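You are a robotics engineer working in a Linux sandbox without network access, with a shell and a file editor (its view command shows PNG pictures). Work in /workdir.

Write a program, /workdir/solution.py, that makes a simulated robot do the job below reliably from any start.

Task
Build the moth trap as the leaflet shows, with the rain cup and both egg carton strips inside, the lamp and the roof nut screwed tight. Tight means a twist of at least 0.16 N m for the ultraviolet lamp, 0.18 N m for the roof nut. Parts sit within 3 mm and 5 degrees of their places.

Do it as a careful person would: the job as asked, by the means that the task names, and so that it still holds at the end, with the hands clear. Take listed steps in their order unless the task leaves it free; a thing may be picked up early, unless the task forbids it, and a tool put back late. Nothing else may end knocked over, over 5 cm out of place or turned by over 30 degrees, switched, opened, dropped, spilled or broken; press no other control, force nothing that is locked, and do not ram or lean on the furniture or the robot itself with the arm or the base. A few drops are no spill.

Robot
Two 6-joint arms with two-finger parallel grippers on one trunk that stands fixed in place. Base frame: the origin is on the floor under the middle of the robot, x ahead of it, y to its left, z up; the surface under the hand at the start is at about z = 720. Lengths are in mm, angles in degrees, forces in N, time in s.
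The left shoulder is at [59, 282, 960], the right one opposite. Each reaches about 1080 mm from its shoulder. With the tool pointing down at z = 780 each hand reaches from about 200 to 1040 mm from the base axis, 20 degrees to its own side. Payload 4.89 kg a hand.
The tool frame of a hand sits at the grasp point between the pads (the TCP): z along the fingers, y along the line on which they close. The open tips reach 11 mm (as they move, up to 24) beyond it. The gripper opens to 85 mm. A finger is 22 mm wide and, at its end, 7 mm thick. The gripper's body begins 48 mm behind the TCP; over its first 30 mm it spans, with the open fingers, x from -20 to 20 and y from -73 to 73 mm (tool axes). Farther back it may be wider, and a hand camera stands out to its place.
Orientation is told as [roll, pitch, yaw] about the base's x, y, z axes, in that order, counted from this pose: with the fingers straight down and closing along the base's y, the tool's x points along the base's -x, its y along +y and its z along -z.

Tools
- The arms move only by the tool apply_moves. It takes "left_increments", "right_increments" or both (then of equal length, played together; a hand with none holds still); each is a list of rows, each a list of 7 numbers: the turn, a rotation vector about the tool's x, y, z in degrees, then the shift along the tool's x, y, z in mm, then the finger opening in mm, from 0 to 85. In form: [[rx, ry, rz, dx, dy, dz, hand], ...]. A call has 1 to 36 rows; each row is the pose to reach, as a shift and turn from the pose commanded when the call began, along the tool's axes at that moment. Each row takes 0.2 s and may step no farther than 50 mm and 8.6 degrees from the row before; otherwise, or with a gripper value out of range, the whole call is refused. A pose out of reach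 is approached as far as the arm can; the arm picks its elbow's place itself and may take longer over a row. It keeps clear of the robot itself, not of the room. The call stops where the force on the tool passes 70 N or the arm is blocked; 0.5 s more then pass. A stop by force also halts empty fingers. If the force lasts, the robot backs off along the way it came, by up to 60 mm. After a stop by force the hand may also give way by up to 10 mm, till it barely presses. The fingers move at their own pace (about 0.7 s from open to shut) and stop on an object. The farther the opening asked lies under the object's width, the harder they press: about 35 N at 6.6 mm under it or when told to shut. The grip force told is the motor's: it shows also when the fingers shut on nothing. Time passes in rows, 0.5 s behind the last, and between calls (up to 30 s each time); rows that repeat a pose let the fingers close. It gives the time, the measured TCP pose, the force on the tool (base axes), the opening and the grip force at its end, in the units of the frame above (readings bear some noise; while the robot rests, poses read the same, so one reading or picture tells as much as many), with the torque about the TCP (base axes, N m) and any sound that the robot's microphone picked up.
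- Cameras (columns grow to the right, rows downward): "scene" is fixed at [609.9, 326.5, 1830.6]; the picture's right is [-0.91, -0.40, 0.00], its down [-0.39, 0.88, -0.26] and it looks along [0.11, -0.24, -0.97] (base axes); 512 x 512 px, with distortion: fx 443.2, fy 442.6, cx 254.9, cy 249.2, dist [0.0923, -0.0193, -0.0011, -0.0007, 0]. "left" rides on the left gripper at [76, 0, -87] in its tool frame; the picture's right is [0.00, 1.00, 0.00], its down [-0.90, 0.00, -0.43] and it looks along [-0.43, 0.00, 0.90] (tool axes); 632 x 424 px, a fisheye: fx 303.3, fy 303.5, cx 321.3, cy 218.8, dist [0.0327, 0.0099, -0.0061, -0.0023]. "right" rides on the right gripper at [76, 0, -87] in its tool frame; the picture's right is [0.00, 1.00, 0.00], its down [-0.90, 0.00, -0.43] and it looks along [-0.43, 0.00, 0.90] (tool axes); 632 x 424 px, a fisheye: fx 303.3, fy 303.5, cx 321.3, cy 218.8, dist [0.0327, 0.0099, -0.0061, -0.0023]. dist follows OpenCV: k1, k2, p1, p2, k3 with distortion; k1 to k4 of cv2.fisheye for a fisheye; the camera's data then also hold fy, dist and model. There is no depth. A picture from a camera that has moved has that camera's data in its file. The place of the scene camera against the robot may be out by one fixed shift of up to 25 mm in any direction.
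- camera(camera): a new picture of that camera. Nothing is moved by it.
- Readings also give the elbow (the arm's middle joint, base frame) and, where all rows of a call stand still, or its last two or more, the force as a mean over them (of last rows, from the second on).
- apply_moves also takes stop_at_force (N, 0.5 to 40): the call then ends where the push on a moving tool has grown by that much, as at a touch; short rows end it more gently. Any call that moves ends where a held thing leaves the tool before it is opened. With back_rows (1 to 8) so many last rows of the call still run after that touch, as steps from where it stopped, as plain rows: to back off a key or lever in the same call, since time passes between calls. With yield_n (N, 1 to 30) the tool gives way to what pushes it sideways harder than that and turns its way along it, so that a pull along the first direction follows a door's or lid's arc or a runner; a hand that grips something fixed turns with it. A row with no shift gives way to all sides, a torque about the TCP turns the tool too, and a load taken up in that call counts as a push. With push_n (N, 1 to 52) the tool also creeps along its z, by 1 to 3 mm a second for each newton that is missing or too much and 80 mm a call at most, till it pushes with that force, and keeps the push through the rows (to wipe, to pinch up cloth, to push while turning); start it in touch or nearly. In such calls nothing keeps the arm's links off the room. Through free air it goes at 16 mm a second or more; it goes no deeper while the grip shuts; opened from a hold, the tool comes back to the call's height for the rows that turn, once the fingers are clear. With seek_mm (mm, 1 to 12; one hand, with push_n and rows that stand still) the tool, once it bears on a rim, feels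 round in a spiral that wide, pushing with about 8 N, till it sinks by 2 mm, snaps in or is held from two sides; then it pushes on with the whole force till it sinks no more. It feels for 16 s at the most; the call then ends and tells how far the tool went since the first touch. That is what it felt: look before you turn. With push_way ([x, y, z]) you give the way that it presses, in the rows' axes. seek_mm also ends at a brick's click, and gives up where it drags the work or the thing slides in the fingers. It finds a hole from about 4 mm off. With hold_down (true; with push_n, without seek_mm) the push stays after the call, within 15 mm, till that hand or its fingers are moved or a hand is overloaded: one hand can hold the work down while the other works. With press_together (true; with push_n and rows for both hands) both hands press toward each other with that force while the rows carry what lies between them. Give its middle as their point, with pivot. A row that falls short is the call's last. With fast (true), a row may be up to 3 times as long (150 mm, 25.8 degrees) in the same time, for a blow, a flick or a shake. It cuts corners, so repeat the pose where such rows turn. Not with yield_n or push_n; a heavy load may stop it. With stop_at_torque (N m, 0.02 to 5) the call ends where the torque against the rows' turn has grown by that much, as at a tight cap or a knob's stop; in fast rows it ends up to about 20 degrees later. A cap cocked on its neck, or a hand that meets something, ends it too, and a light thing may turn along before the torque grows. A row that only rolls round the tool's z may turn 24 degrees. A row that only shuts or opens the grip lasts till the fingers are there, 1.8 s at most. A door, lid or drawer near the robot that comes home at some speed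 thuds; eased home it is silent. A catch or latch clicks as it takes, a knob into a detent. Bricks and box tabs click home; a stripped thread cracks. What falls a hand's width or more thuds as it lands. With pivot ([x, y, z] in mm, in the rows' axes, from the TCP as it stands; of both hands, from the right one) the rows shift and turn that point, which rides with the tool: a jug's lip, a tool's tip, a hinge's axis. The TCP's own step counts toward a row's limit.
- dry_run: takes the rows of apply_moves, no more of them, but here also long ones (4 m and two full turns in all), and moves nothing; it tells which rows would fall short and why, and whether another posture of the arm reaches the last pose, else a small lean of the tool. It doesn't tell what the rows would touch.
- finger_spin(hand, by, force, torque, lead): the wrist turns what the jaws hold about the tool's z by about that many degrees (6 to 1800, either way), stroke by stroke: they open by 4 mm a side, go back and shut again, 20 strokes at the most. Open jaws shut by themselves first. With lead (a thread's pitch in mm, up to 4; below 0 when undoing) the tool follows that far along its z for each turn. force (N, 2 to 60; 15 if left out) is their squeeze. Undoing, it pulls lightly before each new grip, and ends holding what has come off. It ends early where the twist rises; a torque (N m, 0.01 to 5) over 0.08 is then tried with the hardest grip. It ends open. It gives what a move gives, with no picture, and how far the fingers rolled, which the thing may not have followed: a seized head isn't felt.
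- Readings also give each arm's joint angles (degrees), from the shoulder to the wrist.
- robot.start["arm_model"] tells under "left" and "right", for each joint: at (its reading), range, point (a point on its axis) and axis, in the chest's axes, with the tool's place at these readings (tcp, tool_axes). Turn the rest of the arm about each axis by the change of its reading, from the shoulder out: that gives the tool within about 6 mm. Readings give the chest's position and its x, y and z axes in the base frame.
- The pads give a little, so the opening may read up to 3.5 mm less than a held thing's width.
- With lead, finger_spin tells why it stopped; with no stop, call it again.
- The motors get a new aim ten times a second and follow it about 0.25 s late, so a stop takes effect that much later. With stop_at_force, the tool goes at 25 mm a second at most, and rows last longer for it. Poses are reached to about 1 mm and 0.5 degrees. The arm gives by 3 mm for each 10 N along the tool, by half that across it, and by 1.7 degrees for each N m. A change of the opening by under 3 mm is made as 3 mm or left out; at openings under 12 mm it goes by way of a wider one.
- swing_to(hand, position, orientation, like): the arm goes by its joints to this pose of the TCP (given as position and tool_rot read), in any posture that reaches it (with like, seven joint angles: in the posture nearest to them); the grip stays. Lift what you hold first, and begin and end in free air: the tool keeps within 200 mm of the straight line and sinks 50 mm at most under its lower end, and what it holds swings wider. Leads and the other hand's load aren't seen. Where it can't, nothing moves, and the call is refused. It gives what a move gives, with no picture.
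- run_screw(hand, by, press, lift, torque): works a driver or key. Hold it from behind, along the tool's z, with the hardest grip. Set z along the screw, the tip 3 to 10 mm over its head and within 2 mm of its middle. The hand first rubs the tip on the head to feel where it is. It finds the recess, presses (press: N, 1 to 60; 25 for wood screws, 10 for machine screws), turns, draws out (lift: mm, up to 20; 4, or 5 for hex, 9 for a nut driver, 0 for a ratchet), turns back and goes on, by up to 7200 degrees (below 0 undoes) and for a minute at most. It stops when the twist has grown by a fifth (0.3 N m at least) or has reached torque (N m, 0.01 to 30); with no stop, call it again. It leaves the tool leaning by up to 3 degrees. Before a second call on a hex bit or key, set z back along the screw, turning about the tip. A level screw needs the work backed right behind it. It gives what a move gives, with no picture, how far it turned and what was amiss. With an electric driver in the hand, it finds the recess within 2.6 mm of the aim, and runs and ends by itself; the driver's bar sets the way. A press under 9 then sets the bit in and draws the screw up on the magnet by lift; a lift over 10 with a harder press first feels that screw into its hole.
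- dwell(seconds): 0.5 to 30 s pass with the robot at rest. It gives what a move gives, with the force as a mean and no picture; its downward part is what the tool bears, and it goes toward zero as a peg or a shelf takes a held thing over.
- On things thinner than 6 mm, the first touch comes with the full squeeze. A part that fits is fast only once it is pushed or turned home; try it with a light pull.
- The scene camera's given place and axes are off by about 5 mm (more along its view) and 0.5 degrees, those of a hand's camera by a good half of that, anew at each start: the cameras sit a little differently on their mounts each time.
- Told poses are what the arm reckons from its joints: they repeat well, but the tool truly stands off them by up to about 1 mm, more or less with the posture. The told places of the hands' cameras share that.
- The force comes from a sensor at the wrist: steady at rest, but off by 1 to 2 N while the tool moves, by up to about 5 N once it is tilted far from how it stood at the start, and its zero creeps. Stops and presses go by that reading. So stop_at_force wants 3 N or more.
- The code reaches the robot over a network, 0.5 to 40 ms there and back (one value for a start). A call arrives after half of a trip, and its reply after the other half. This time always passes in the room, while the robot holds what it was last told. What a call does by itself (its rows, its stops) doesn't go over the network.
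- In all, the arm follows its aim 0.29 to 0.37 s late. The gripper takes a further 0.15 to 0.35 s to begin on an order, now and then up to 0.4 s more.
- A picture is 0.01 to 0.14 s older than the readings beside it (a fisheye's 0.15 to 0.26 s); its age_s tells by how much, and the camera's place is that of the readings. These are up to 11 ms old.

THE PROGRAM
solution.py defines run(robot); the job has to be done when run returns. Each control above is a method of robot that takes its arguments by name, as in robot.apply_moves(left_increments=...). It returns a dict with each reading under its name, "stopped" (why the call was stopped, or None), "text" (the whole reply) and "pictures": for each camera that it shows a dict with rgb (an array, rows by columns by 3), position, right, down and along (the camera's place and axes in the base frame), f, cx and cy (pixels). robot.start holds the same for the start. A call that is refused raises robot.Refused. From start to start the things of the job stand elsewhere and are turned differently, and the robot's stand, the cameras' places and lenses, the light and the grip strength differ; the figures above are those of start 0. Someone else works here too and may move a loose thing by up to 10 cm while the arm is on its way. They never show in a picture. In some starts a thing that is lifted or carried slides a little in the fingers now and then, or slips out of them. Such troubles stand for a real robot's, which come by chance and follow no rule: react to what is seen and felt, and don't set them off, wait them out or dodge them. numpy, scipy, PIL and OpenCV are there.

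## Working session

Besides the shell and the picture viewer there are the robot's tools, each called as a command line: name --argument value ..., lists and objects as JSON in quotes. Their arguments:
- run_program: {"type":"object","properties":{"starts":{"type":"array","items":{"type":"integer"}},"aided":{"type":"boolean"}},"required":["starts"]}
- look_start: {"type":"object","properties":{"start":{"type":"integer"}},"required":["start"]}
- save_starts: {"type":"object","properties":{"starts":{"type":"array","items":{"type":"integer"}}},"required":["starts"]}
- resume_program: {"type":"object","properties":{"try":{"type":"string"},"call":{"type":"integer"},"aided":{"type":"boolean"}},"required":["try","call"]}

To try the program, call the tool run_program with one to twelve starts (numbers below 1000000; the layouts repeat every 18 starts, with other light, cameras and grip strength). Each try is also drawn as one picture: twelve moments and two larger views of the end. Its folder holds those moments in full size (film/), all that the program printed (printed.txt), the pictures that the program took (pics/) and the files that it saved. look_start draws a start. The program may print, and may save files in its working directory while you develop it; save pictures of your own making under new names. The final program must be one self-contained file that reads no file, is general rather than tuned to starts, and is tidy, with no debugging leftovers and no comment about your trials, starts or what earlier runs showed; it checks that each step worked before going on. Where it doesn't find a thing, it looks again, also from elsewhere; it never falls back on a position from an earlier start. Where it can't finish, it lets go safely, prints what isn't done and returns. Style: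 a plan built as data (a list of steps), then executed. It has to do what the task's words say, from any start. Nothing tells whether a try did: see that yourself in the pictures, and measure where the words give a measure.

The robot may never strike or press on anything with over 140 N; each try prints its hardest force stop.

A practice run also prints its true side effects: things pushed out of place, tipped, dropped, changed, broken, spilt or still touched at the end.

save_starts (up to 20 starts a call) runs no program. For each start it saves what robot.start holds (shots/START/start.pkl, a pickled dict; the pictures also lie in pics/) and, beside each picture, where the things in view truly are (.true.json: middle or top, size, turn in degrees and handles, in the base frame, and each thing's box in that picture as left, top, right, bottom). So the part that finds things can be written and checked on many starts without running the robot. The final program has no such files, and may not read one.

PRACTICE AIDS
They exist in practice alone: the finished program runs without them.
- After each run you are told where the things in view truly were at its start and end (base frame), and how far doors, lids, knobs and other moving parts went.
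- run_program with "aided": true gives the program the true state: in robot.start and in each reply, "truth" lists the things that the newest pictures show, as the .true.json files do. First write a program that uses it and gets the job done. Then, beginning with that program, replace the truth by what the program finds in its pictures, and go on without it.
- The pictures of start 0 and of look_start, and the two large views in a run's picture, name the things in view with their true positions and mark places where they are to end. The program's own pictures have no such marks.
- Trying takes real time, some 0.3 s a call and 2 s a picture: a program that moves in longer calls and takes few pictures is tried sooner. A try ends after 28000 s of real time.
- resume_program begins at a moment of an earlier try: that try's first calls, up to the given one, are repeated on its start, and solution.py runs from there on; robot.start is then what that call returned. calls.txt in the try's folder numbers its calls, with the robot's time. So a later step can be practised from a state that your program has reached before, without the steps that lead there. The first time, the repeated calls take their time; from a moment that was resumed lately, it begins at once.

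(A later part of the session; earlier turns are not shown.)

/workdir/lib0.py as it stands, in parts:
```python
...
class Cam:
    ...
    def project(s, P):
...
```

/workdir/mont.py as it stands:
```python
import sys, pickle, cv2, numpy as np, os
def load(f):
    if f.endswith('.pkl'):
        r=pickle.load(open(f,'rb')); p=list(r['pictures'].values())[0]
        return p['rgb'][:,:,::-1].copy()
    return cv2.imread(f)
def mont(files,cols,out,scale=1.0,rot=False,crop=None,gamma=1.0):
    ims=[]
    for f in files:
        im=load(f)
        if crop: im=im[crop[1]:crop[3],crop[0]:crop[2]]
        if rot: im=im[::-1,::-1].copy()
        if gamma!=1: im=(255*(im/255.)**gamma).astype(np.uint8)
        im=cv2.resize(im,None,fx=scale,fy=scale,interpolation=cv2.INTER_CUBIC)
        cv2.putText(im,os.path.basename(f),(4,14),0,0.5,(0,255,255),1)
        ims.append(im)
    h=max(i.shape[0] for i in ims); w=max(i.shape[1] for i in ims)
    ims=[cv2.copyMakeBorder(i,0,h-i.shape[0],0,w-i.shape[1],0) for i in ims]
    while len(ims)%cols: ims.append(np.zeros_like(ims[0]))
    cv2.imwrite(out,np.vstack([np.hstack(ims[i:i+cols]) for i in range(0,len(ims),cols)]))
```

View /workdir/v/a.png

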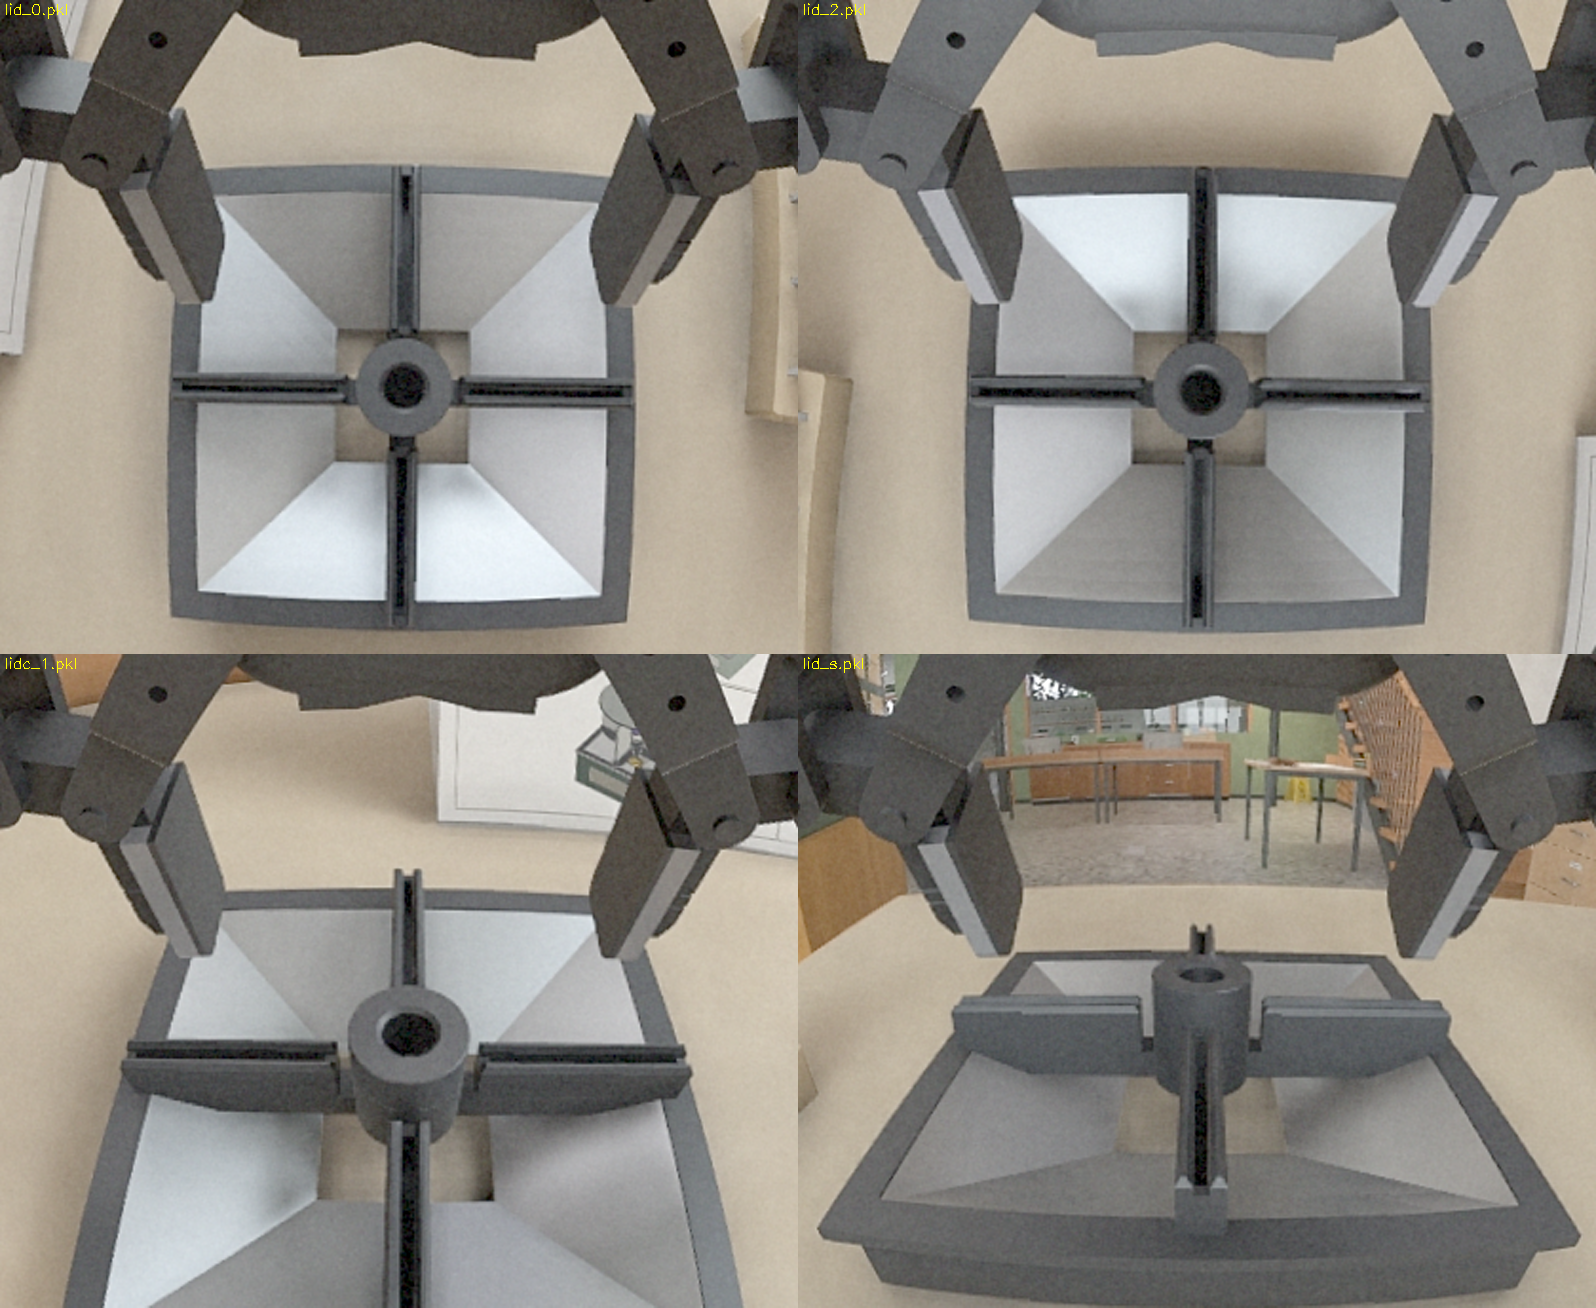

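View /workdir/v/b.png

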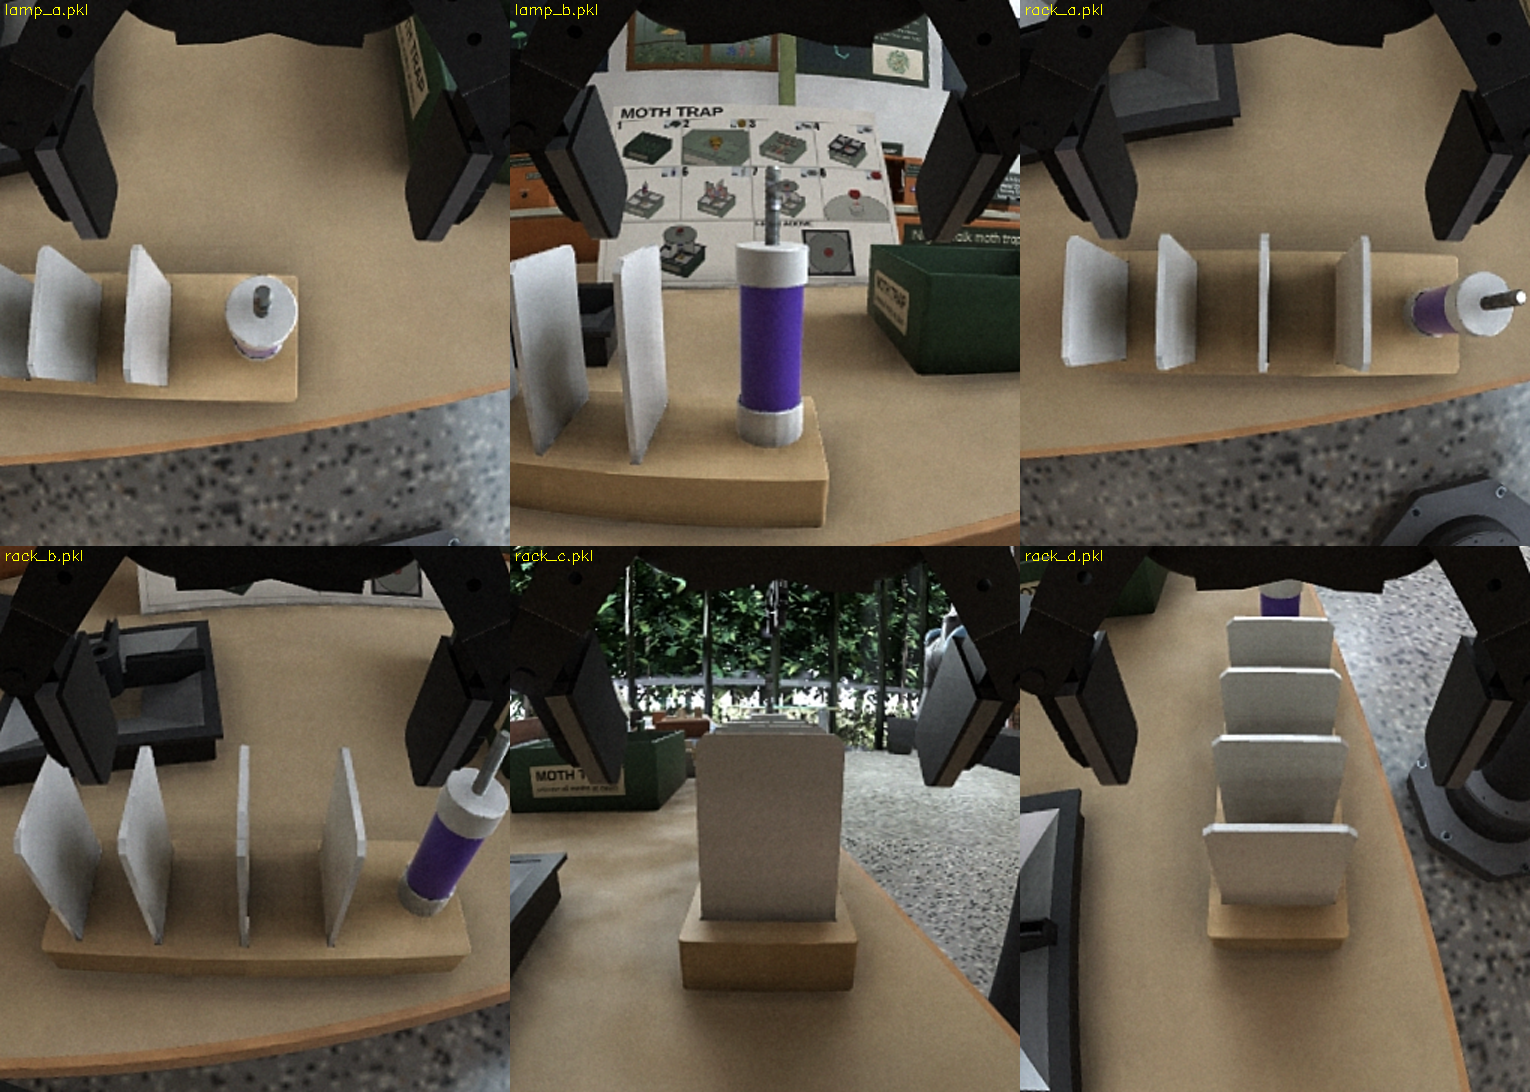

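```bash
cd /workdir; python3 -c "
from mont import *
import glob
d='runs/004_start8/'
mont([d+x+'.pkl' for x in ('roof_b','nut_b','cup_a','cup_b','egg_a','egg_b','egg_c')],3,'v/a.png',2.1,True,gamma=1,crop=(200,140,440,300))
"
```

```text
(no output)
```

View /workdir/v/a.png

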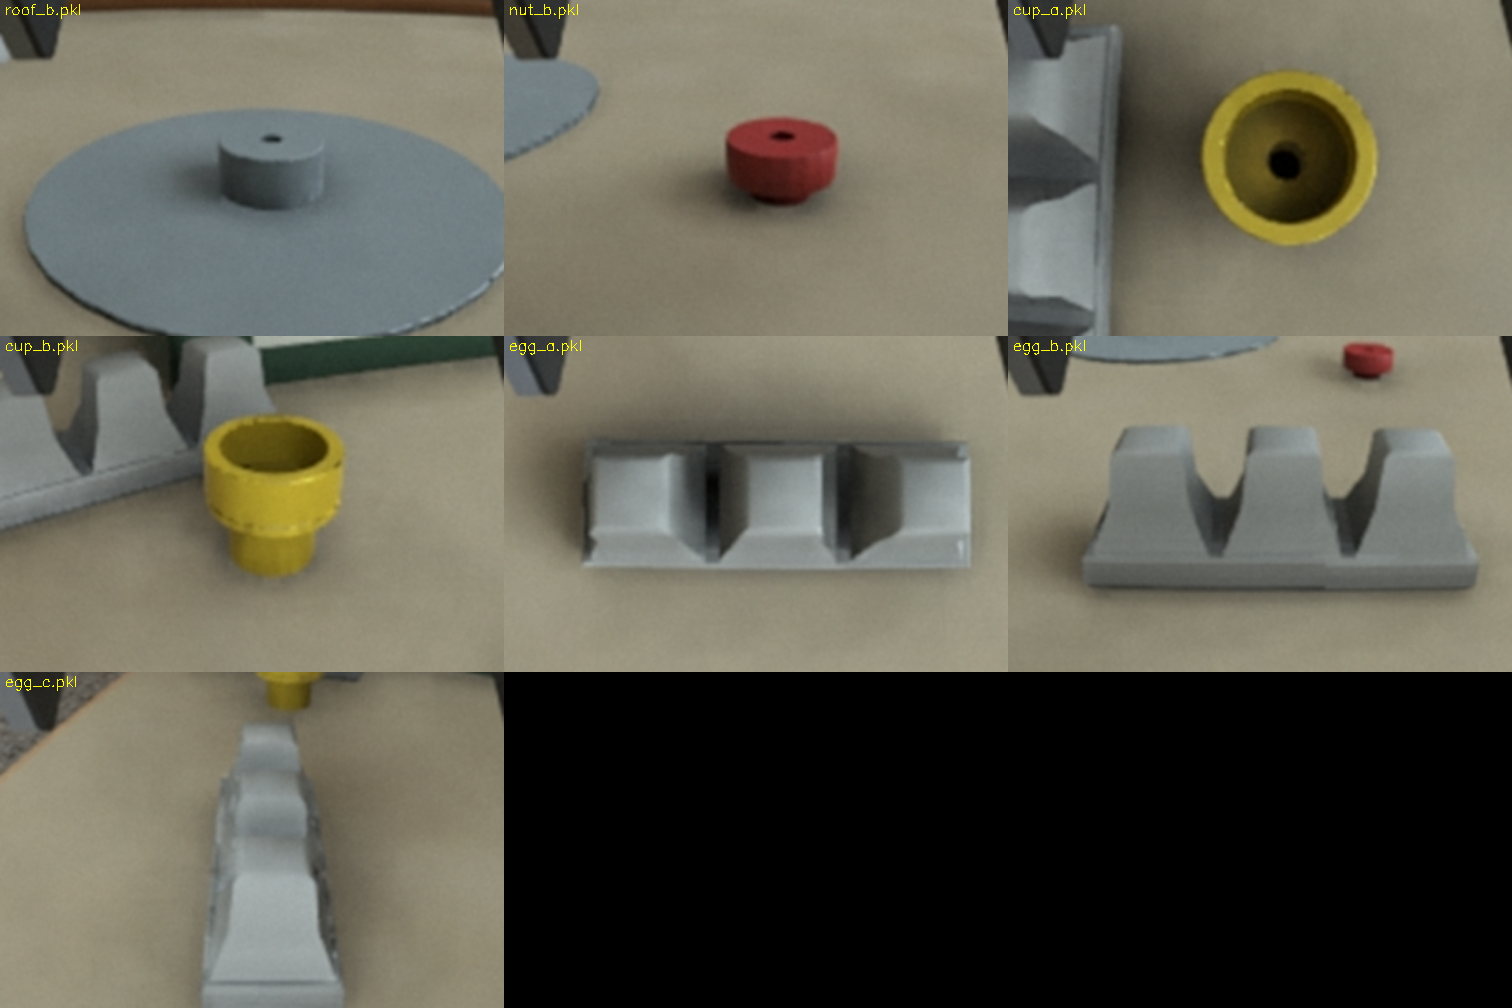

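```bash
cd /workdir; cat > dev.py <<'EOF'
from lib0 import *
import json, glob, os
np.set_printoptions(precision=2, suppress=True, linewidth=200)
def cam(f):
    r = pickle.load(open(f, 'rb')); c = Cam(list(r['pictures'].values())[0]); c.tool = r.get('tool'); return c
def Rz(a):
    a = math.radians(a); return np.array([[math.cos(a), -math.sin(a), 0], [math.sin(a), math.cos(a), 0], [0, 0, 1]])
def plane_view(c, o, u, v, ur, vr, s=6, gamma=0.7, grid=10):
    """rectified picture of the plane o + a u + b v with a mm grid; v is up"""
    a = np.arange(ur[0], ur[1], 1 / s); b = np.arange(vr[1], vr[0], -1 / s)
    P = np.array(o, float) + a[None, :, None] * np.array(u, float) + b[:, None, None] * np.array(v, float)
    uv = c.project(P).astype(np.float32)
    im = cv2.remap(c.rgb[:, :, ::-1].copy(), uv[..., 0], uv[..., 1], cv2.INTER_CUBIC)
    im = (255 * (im / 255.) ** gamma).astype(np.uint8)
    ov = im.copy()
    for x in range(int(math.ceil(ur[0] / grid)) * grid, int(ur[1]), grid):
        X = int(round((x - ur[0]) * s)); cv2.line(ov, (X, 0), (X, im.shape[0]), (0, 255, 255), 1)
    for y in range(int(math.ceil(vr[0] / grid)) * grid, int(vr[1]), grid):
        Y = int(round((vr[1] - y) * s)); cv2.line(ov, (0, Y), (im.shape[1], Y), (0, 255, 255), 1)
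    im = cv2.addWeighted(im, 0.75, ov, 0.25, 0)
    for x in range(int(math.ceil(ur[0] / grid)) * grid, int(ur[1]), grid):
        cv2.putText(im, str(x), (int((x - ur[0]) * s) + 1, 10), 0, 0.35, (0, 0, 255), 1)
    for y in range(int(math.ceil(vr[0] / grid)) * grid, int(vr[1]), grid):
        cv2.putText(im, str(y), (0, int((vr[1] - y) * s) - 1), 0, 0.35, (0, 0, 255), 1)
    return im
def tile(ims, cols, out):
    rows = []
    for i in range(0, len(ims), cols):
        r = ims[i:i + cols]; h = max(x.shape[0] for x in r)
        rows.append(np.hstack([cv2.copyMakeBorder(x, 0, h - x.shape[0] + 2, 0, 2, 0) for x in r]))
    w = max(r.shape[1] for r in rows)
    cv2.imwrite(out, np.vstack([cv2.copyMakeBorder(r, 0, 0, 0, w - r.shape[1], 0) for r in rows]))
EOF
python3 -c "
from dev import *
d='runs/004_start8/'
Z=[0,0,1]
def side(f,c,yaw,ur,vr,s=6,off=0):
    return plane_view(cam(d+f+'.pkl'),np.array([c[0],c[1],720])+off*Rz(yaw)[:,0],-Rz(yaw)[:,1],Z,ur,vr,s)
ims=[side('lamp_b',[629,271],-9,(-25,25),(0,145),5), side('lid_s',[859,449],89,(-100,100),(0,70),6)]
ims+=[side('cup_b',[680,-133],60,(-25,25),(-10,50)),side('nut_b',[892,-301],0,(-25,25),(-10,50)),side('roof_b',[960,-156],0,(-25,25),(-10,50))]
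ims+=[side('egg_b',[706,-293],14,(-60,60),(-10,50),off=-10)]
ims+=[side('egg_c',[706,-293],104,(-25,25),(-10,50),off=-46)]
a=np.vstack([np.hstack(ims[2:5]+[ims[6]])])
tile([ims[0]],1,'v/t0.png'); tile([ims[1],a,np.hstack([ims[5],side('lid_s',[859,449],89,(-100,-20),(-10,50),6,off=-91)])],1,'v/t1.png')
tile([cv2.imread('v/t0.png'),cv2.imread('v/t1.png')],2,'v/a.png')
"
```

```text
(no output)
```

View /workdir/v/a.png

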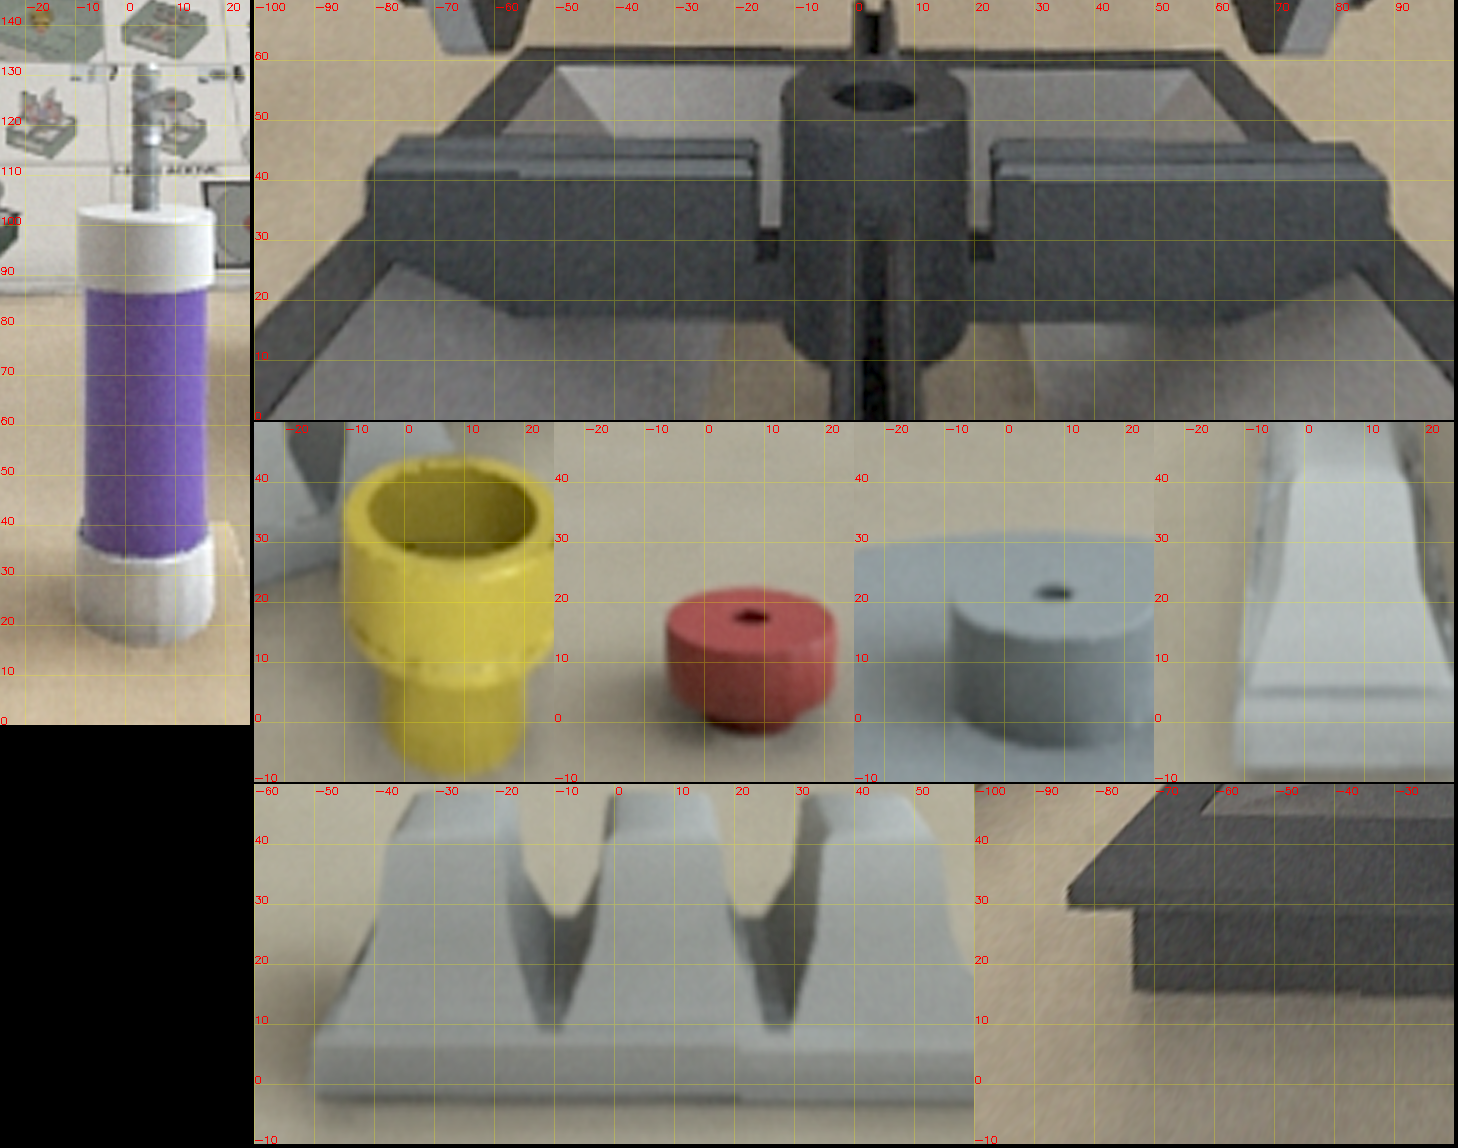

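```bash
cd /workdir; cat > meas.py <<'EOF'
"""dev: joint fit of dimensions + camera mount"""
from dev import *
from scipy.ndimage import gaussian_filter1d
CUE = dict(dark=(-1/3,-1/3,-1/3), bright=(1/3,1/3,1/3), green=(-1,1,0), cool=(-1,0,1), yellow=(.5,.5,-1), red=(1,-1,0), purple=(0,-1,1), any=(0,0,0))
def line(a, b, out, cue, n):
    t = (np.arange(n) + .5)[:, None] / n; a, b = np.array(a, float), np.array(b, float)
    return np.c_[a + t * (b - a), np.tile((b - a) / np.linalg.norm(b - a), (n, 1)), np.tile(out, (n, 1)), np.tile(CUE[cue], (n, 1))]
def ring(r, z, cue, n=36, s=1):
    a = np.arange(n) * 2 * np.pi / n; c, sn, o = np.cos(a), np.sin(a), np.zeros(n)
    return np.c_[r * c, r * sn, o + z, -sn, c, o, s * c, s * sn, o, np.tile(CUE[cue], (n, 1))]
def sides(r, z0, z1, eye, cue, n=6):
    a = math.atan2(eye[1], eye[0]); b = math.acos(min(1, r / math.hypot(eye[0], eye[1])))
    return np.vstack([line([r * math.cos(t), r * math.sin(t), z0], [r * math.cos(t), r * math.sin(t), z1], [math.cos(t), math.sin(t), 0], cue, n) for t in (a - b, a + b)])
def turned(E, a):
    R = Rz(a); return np.c_[E[:, :3] @ R.T, E[:, 3:6] @ R.T, E[:, 6:9] @ R.T, E[:, 9:]]
def four(E): return np.vstack([turned(E, a) for a in (0, 90, 180, 270)])
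def hidden(eye, P, solids):
    d = P - eye; d = np.where(np.abs(d) < 1e-9, 1e-9, d); out = np.zeros(len(P), bool); end = 1 - 0.6 / np.linalg.norm(d, axis=1)
    for s in solids:
        if len(s) == 6:
            t0, t1 = (np.array(s[0::2]) - eye) / d, (np.array(s[1::2]) - eye) / d
            lo, hi = np.minimum(t0, t1).max(1), np.maximum(t0, t1).min(1)
        else:
            r, z0, z1 = s
            a = (d[:, :2] ** 2).sum(1); b = d[:, :2] @ eye[:2]; disc = b * b - a * (eye[:2] @ eye[:2] - r * r)
            q = np.sqrt(np.maximum(disc, 0)); t0, t1 = (z0 - eye[2]) / d[:, 2], (z1 - eye[2]) / d[:, 2]
            lo, hi = np.maximum((-b - q) / a, np.minimum(t0, t1)), np.minimum((-b + q) / a, np.maximum(t0, t1))
        out |= (lo < hi) & (hi > 0) & (lo < end)
    return out
def corrected(c, dl):
    import copy
    k = copy.copy(c); k.p = c.p + c.R.T @ dl[:3]; k.R = Rot.from_rotvec(dl[3:], degrees=True).as_matrix() @ c.R
    return k
GRIP = [(-14, 14, 40, 62, -35, 14), (-14, 14, -62, -40, -35, 14), (-22, 22, 25, 76, -95, -25), (-22, 22, -76, -25, -95, -25), (-40, 40, -45, 45, -140, -68)]
def search(c, P, T, N, cue, span):
    uv = c.project(P); t = c.project(P + .1 * T) - uv; t /= np.linalg.norm(t, axis=1, keepdims=True)
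    n = np.c_[-t[:, 1], t[:, 0]]; n *= np.sign(((c.project(P + .1 * N) - uv) * n).sum(1))[:, None]
    s = np.arange(-span - 3, span + 3.01, .5)
    im = c.rgb.astype(np.float32); prof = 0
    for k in (-1.5, -.5, .5, 1.5):
        q = (uv[:, None] + s[None, :, None] * n[:, None] + k * t[:, None]).astype(np.float32)
        prof = prof + cv2.remap(im, q[..., 0], q[..., 1], cv2.INTER_LINEAR) / 4
    g = gaussian_filter1d(prof, 1.4, axis=1, order=1); mag = np.linalg.norm(g, axis=2)
    lg = gaussian_filter1d(np.log(prof + 12), 1.4, axis=1, order=1)
    sc = np.where(np.abs(cue).sum(1)[:, None] > 0, -(lg * cue[:, None]).sum(2), np.linalg.norm(lg, axis=2) / 2)
    peak = (mag >= np.roll(mag, 1, 1)) & (mag >= np.roll(mag, -1, 1)) & (np.abs(s) <= span)
    val = np.where(peak, sc, 0) * np.exp(-.5 * (s / span) ** 2)
    i = val.argmax(1); k = np.arange(len(P)); i = np.clip(i, 1, len(s) - 2)
    a, b, d = mag[k, i - 1], mag[k, i], mag[k, i + 1]
    off = s[i] + .25 * (a - d) / np.minimum(a - 2 * b + d, -1e-6)
    inside = (uv[:, 0] > 8) & (uv[:, 0] < c.rgb.shape[1] - 8) & (uv[:, 1] > 8) & (uv[:, 1] < c.rgb.shape[0] - 8)
    return uv + off[:, None] * n, n, inside & (val[k, i] > .012)
def joint(items, D, free, dl, spans=(10, 6, 4, 3, 2, 2, 2), fitcam=True, verbose=True):
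    """items: (cam, model, posekey); D dict of scalars, pose in D[key+'x'..]"""
    def world(model, key, D, c):
        R = Rz(D[key + 'a']); o = np.array([D[key + 'x'], D[key + 'y'], D['table'] + D.get(key + 'z', 0)])
        eye = R.T @ (c.p - o); E, S = model(D, eye)
        return E, S, R, o, eye
    sig = np.array([free[k] for k in free] + ([3, 3, 3, .4, .4, .4] if fitcam else [1e-6] * 6))
    x0 = np.array([D[k] for k in free] + list(dl if not fitcam else np.zeros(6))); x = np.array([D[k] for k in free] + list(dl))
    for span in spans:
        obs = []
        for c0, model, key in items:
            c = corrected(c0, x[-6:]); E, S, R, o, eye = world(model, key, D, c)
            P = E[:, :3] @ R.T + o; vis = ~hidden(eye, E[:, :3], S) & ~np.isnan(E[:, 9])
            tp, tR = c0.tool[:2]; vis &= ~hidden(tR.T @ (c.p - tp), (P - tp) @ tR, GRIP)
            tg, n, ok = search(c, P, E[:, 3:6] @ R.T, E[:, 6:9] @ R.T, np.nan_to_num(E[:, 9:]), span)
            obs.append((tg, n, ok & vis, vis))
        def res(x):
            DD = dict(D); DD.update(zip(free, x)); out = []
            for (c0, model, key), (tg, n, ok, _) in zip(items, obs):
                c = corrected(c0, x[-6:]); E, S, R, o, eye = world(model, key, DD, c)
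                out.append(((c.project(E[ok, :3] @ R.T + o) - tg[ok]) * n[ok]).sum(1))
            return out
        r = np.concatenate(res(x)); J = np.stack([(np.concatenate(res(x + 1e-3 * e)) - r) / 1e-3 for e in np.eye(len(x))], 1)
        dx = np.zeros(len(x))
        for _ in range(8):
            w = 1 / (1 + ((r + J @ dx) / (span / 4)) ** 2)
            H = J.T @ (J * w[:, None]) + np.diag(1 / sig ** 2); dx = -np.linalg.solve(H, J.T @ (w * r) + (x - x0) / sig ** 2)
        x = x + dx; D.update(zip(free, x))
    sd = np.sqrt(np.diag(np.linalg.inv(H)))
    if verbose:
        print(' '.join(f'{k}={v:.2f}({s:.2f})' for k, v, s in zip(free, x, sd))); print('cam', x[-6:], sd[-6:])
        print('mad', [f'{np.median(np.abs(a)):.2f}/{len(a)}' for a in res(x)])
    ims = []
    for (c0, model, key), (tg, n, ok, vis) in zip(items, obs):
        c = corrected(c0, x[-6:]); E, S, R, o, eye = world(model, key, D, c); uv = c.project(E[:, :3] @ R.T + o)
        lo = np.maximum(uv[vis].min(0) - 12, 0).astype(int); hi = np.minimum(uv[vis].max(0) + 12, [632, 424]).astype(int); sc = 480 / (hi - lo).max()
        im = cv2.resize((255 * (c.rgb[lo[1]:hi[1], lo[0]:hi[0], ::-1] / 255.) ** .7).astype(np.uint8), None, fx=sc, fy=sc, interpolation=cv2.INTER_CUBIC)
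        for p, k in zip(uv[vis], ok[vis]): cv2.circle(im, tuple(np.round(((p - lo + .5) * sc - .5) * 4).astype(int).tolist()), 4, (0, 255, 0) if k else (0, 0, 255), -1, cv2.LINE_AA, 2)
        ims.append(im)
    return x[-6:], ims
def only(E, m):
    E = E.copy(); E[~np.broadcast_to(m, len(E)), 9] = np.nan; return E
def lid(D, eye):
    o, i, h, w, t = D['lo'], D['li'], D['lh'], D['aw'], D['ah']; out = []
    for a in (0, 90, 180, 270):
        e = Rz(-a) @ eye; Es = []
        for s in (-1, 1):
            Es += [line([o, s * 8, h if e[0] < o else D['lh2']], [o, s * (o - 3), h if e[0] < o else D['lh2']], [1, 0, 0], 'dark', 14), line([i, s * 8, h], [i, s * (i - 3), h], [-1, 0, 0], 'dark', 14)]
            Es[-2] = only(Es[-2], e[0] < o + 15)
            far = s * e[1] < w
            Es += [only(line([33, s * w, t], [72, s * w, t], [0, s, 0], 'dark', 8), far), only(line([33, s * w, D['ab']], [55, s * w, D['ab']], [0, s, 0], 'dark', 5), s * e[1] > w + 3)]
            Es += [only(line([25, s * D['sw'], D['sh']], [76, s * D['sw'], D['sh']], [0, s, 0], 'dark', 8), abs(e[1]) < 5)]
            Es += [line([D['fo'], s * 8, D['fz']], [D['fo'], s * 25, D['fz']], [1, 0, 0], 'any', 4)]
        out.append(turned(np.vstack(Es), a))
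    R = ring(D['hr'], D['hh'], 'any', 48); out.append(R); out.append(ring(D['br'], D['hh'], 'dark', 24)); out.append(sides(D['hr'], 35, 54, eye, 'dark'))
    k = .3
    return np.vstack(out), [(D['hr'] - k, 20, D['hh'] - k), (20, 85, -w + 2.5, w - 2.5, 20, 40), (-85, -20, -w + 2.5, w - 2.5, 20, 40), (-w + 2.5, w - 2.5, 20, 85, 20, 40), (-w + 2.5, w - 2.5, -85, -20, 20, 40)]
def tub(D, eye):
    o, h = D['to'], D['th']; out = []
    for a in (0, 90, 180, 270):
        e = Rz(-a) @ eye; z = h if e[0] < o else 0
        out.append(turned(line([o, -82, z], [o, 82, z], [1, 0, 0], 'green', 30), a))
        out.append(turned(only(line([D['ti'], -82, h], [D['ti'], 82, h], [-1, 0, 0], 'any', 30), e[0] > o), a))
    for sx in (-1, 1):
        for sy in (-1, 1):
            for key, s in (('f0', 1), ('f1', -1)):
                y = sy * D[key]
                out.append(only(line([sx * 16, y, D['fh']], [sx * 52, y, D['fh']], [0, sy * s, 0], 'any', 8), True))
            out.append(line([sx * D['fx'], sy * 34, D['fh']], [sx * D['fx'], sy * 64, D['fh']], [-sx, 0, 0], 'any', 6))
    out.append(sides(D['pr'], 5, 14, eye, 'any', 4))
    return np.vstack(out), [(87.5, 89.5, -89, 89, 0, h - .5), (-89.5, -87.5, -89, 89, 0, h - .5), (-89, 89, 87.5, 89.5, 0, h - .5), (-89, 89, -89.5, -87.5, 0, h - .5)]
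if __name__ == '__main__':
    d = 'runs/004_start8/'
    D = dict(table=720, Lx=859, Ly=449, La=179, lo=91, li=80, lh=30, lh2=27, aw=4.5, ah=44, ab=20, sw=1.8, sh=41, fo=30, fz=2, hr=15.5, hh=56, br=6.5, Tx=799, Ty=44, Ta=-9, to=90, ti=87, th=74, f0=31, f1=69, fh=7, fx=56, pr=3.5)
    items = [(cam(f), lid, 'L') for f in sorted(glob.glob(d + 'lid*.pkl'))]
    dl, ims = joint(items, D, dict(Lx=5, Ly=5, La=2), np.zeros(6), spans=(12, 8, 5))
    dl, ims = joint(items, D, dict(Lx=5, Ly=5, La=2, table=2, lo=.1, li=3, lh=3, lh2=3, aw=2, ah=3, ab=3, sw=1, sh=.1, fo=3, fz=3, hr=2, hh=.1, br=2), dl, spans=(6, 4, 3, 2, 2))
    tile(ims, 3, 'v/a.png'); pickle.dump((D, dl), open('v/cal8.pkl', 'wb'))
EOF
time python3 meas.py
```

```text
Lx=858.64(0.03) Ly=449.20(0.03) La=178.50(0.08)
cam [ 3.88 -1.24 -4.43  0.58  0.12  0.2 ] [0.13 0.11 0.06 0.03 0.04 0.07]
mad ['0.97/371', '1.02/370', '0.82/348', '1.15/362', '1.09/363', '1.16/366']
Lx=858.78(0.02) Ly=449.12(0.03) La=178.62(0.07) table=719.64(0.16) lo=91.08(0.09) li=78.74(0.09) lh=30.38(0.14) lh2=27.00(3.00) aw=5.39(0.05) ah=44.93(0.21) ab=21.34(0.25) sw=1.55(0.06) sh=41.00(0.10) fo=27.88(0.08) fz=6.62(0.26) hr=15.99(0.05) hh=56.00(0.10) br=6.91(0.07)
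cam [ 3.62 -0.43 -3.38  0.36  0.01  0.31] [0.11 0.16 0.2  0.04 0.03 0.06]
mad ['0.22/362', '0.21/362', '0.29/326', '0.34/352', '0.22/359', '0.24/354']
real	0m2.956s
user	0m3.412s
sys	0m0.131s
```

View /workdir/v/a.png

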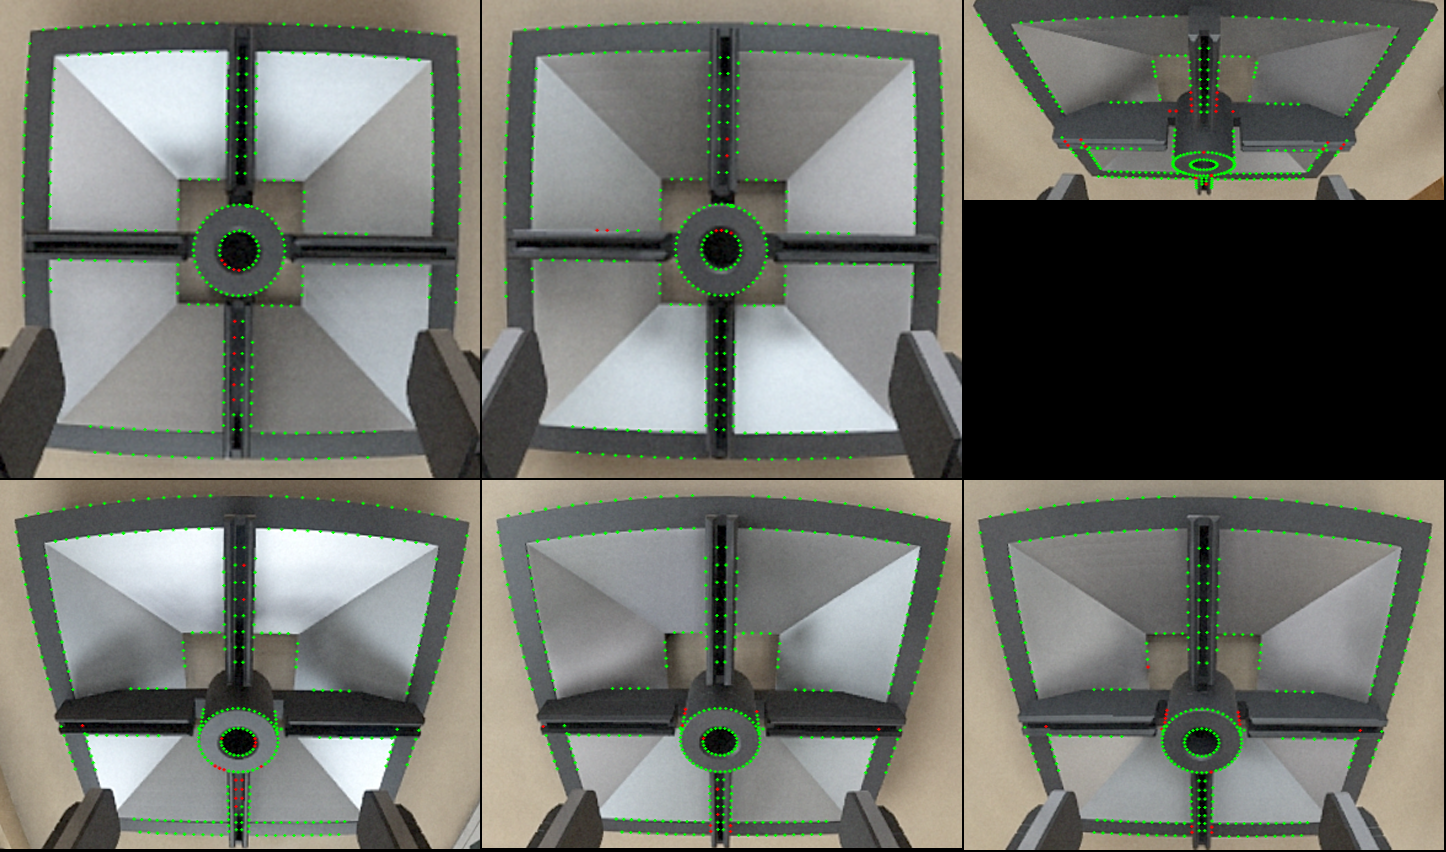

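```bash
cd /workdir; cat > m2.py <<'EOF'
from meas import *
d = 'runs/004_start8/'
D, dl = pickle.load(open('v/cal8.pkl', 'rb'))
D['table']=720
li = [(cam(f), lid, 'L') for f in sorted(glob.glob(d + 'lid*.pkl'))]
items = [(cam(f), tub, 'T') for f in sorted(glob.glob(d + 'tub*.pkl'))]
joint(items, D, dict(Tx=5, Ty=5, Ta=2), dl, spans=(8, 5,3), fitcam=False)
dl, ims = joint(items+li, D, dict(Lx=5, Ly=5, La=2,Tx=5, Ty=5, Ta=2, table=2, to=1, ti=2, th=1, f0=3, f1=3, fh=3, fx=3, pr=2), dl, spans=(5, 4, 3, 2, 2))
def lamp(D, eye):
    E=[ring(D['cr'],D['ct'],'any',36), sides(D['cr'],92,102,eye,'any',5), sides(D['tr'],42,85,eye,'purple',14), sides(D['sr'],108,130,eye,'any',8), ring(D['sr'],D['st'],'any',12), ring(D['cr'],D['cb'],'any',36), ring(D['tr'],D['kt'],'any',36),sides(D['kr'],26,35,eye,'any',5)]
    return np.vstack(E), [(13.5,90.5,103.5),(12,37,91),(2.5,103,133),(13.5,24,36)]
def vanes(D, eye):
    E=[];S=[]
    for k in range(4):
        x=D['v0']+k*D['vp']; e=eye[0]-x
        for s in (-1,1):
            E+=[only(line([x+s*D['vt'],-22,D['vh']],[x+s*D['vt'],22,D['vh']],[s,0,0],'bright',10), s*e<1.5)]
            for q in (-1,1):
                E+=[only(line([x+s*D['vt'],q*D['vw'],40],[x+s*D['vt'],q*D['vw'],92],[s,q,0],'cool',10), (s*e>1.5)!=(q*eye[1]>28.5))]
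        S+=[(x-1.2,x+1.2,-28,28,6,101.5)]
    return np.vstack(E),S
D.update(Px=629,Py=271,Pa=0,cr=14,ct=104,tr=12.5,sr=3,st=134,cb=91,kt=37,kr=14,Rx=643,Ry=357,Ra=-99,v0=-90.5,vp=42,vt=1.5,vh=102,vw=28.5)
it2=[(cam(d+f+'.pkl'),lamp,'P') for f in ('lamp_a','lamp_b','rack_a','rack_b','tub_0')]
_,im2=joint(it2,D,dict(Px=3,Py=3,cr=1,ct=3,tr=1,sr=1,st=2,cb=3,kt=3,kr=1),dl,spans=(5,4,3,2,2),fitcam=False)
it2=[(cam(d+f+'.pkl'),vanes,'R') for f in ('lamp_a','lamp_b','rack_a','rack_b','rack_c','rack_d')]
_,im3=joint(it2,D,dict(Rx=3,Ry=3,Ra=2,vp=1,vt=1,vh=1,vw=1),dl,spans=(5,4,3,2,2),fitcam=False)
tile([ims[2],ims[4],ims[3],im2[1],im2[3],im3[3]], 3, 'v/a.png')
pickle.dump((D, dl), open('v/cal8b.pkl', 'wb'))
EOF
python3 m2.py
```

```text
Tx=797.24(0.05) Ty=46.57(0.08) Ta=-10.90(0.05)
cam [ 3.62 -0.43 -3.38  0.36  0.01  0.31] [0. 0. 0. 0. 0. 0.]
mad ['0.51/84', '0.86/92', '1.17/105', '1.63/44', '0.54/98', '1.20/63', '1.27/81']
Lx=858.78(0.02) Ly=449.13(0.03) La=178.55(0.07) Tx=796.59(0.10) Ty=46.90(0.13) Ta=-11.08(0.08) table=719.66(0.09) to=89.36(0.14) ti=85.79(0.11) th=74.55(0.20) f0=29.37(0.22) f1=68.40(0.17) fh=6.57(0.31) fx=56.12(0.14) pr=3.23(0.26)
cam [ 3.91 -0.35 -3.4   0.34  0.1   0.26] [0.11 0.14 0.09 0.03 0.03 0.06]
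mad ['0.31/75', '0.55/61', '0.15/100', '0.71/39', '0.32/68', '0.40/50', '0.17/81', '0.27/362', '0.19/362', '0.31/325', '0.34/352', '0.20/359', '0.25/354']
Px=628.75(0.06) Py=270.44(0.05) cr=13.83(0.06) ct=104.30(0.11) tr=12.21(0.07) sr=2.73(0.09) st=134.32(0.23) cb=90.66(0.14) kt=39.73(0.23) kr=14.02(0.14)
cam [ 3.91 -0.35 -3.4   0.34  0.1   0.26] [0. 0. 0. 0. 0. 0.]
mad ['0.54/113', '0.31/139', '0.45/138', '0.29/94', '0.39/146']
Rx=643.09(0.09) Ry=356.90(0.09) Ra=-99.38(0.07) vp=42.00(0.05) vt=1.59(0.06) vh=102.65(0.10) vw=28.54(0.08)
cam [ 3.91 -0.35 -3.4   0.34  0.1   0.26] [0. 0. 0. 0. 0. 0.]
mad ['0.10/113', '0.29/80', '0.12/97', '0.17/107', '0.92/31', '0.15/77']
```

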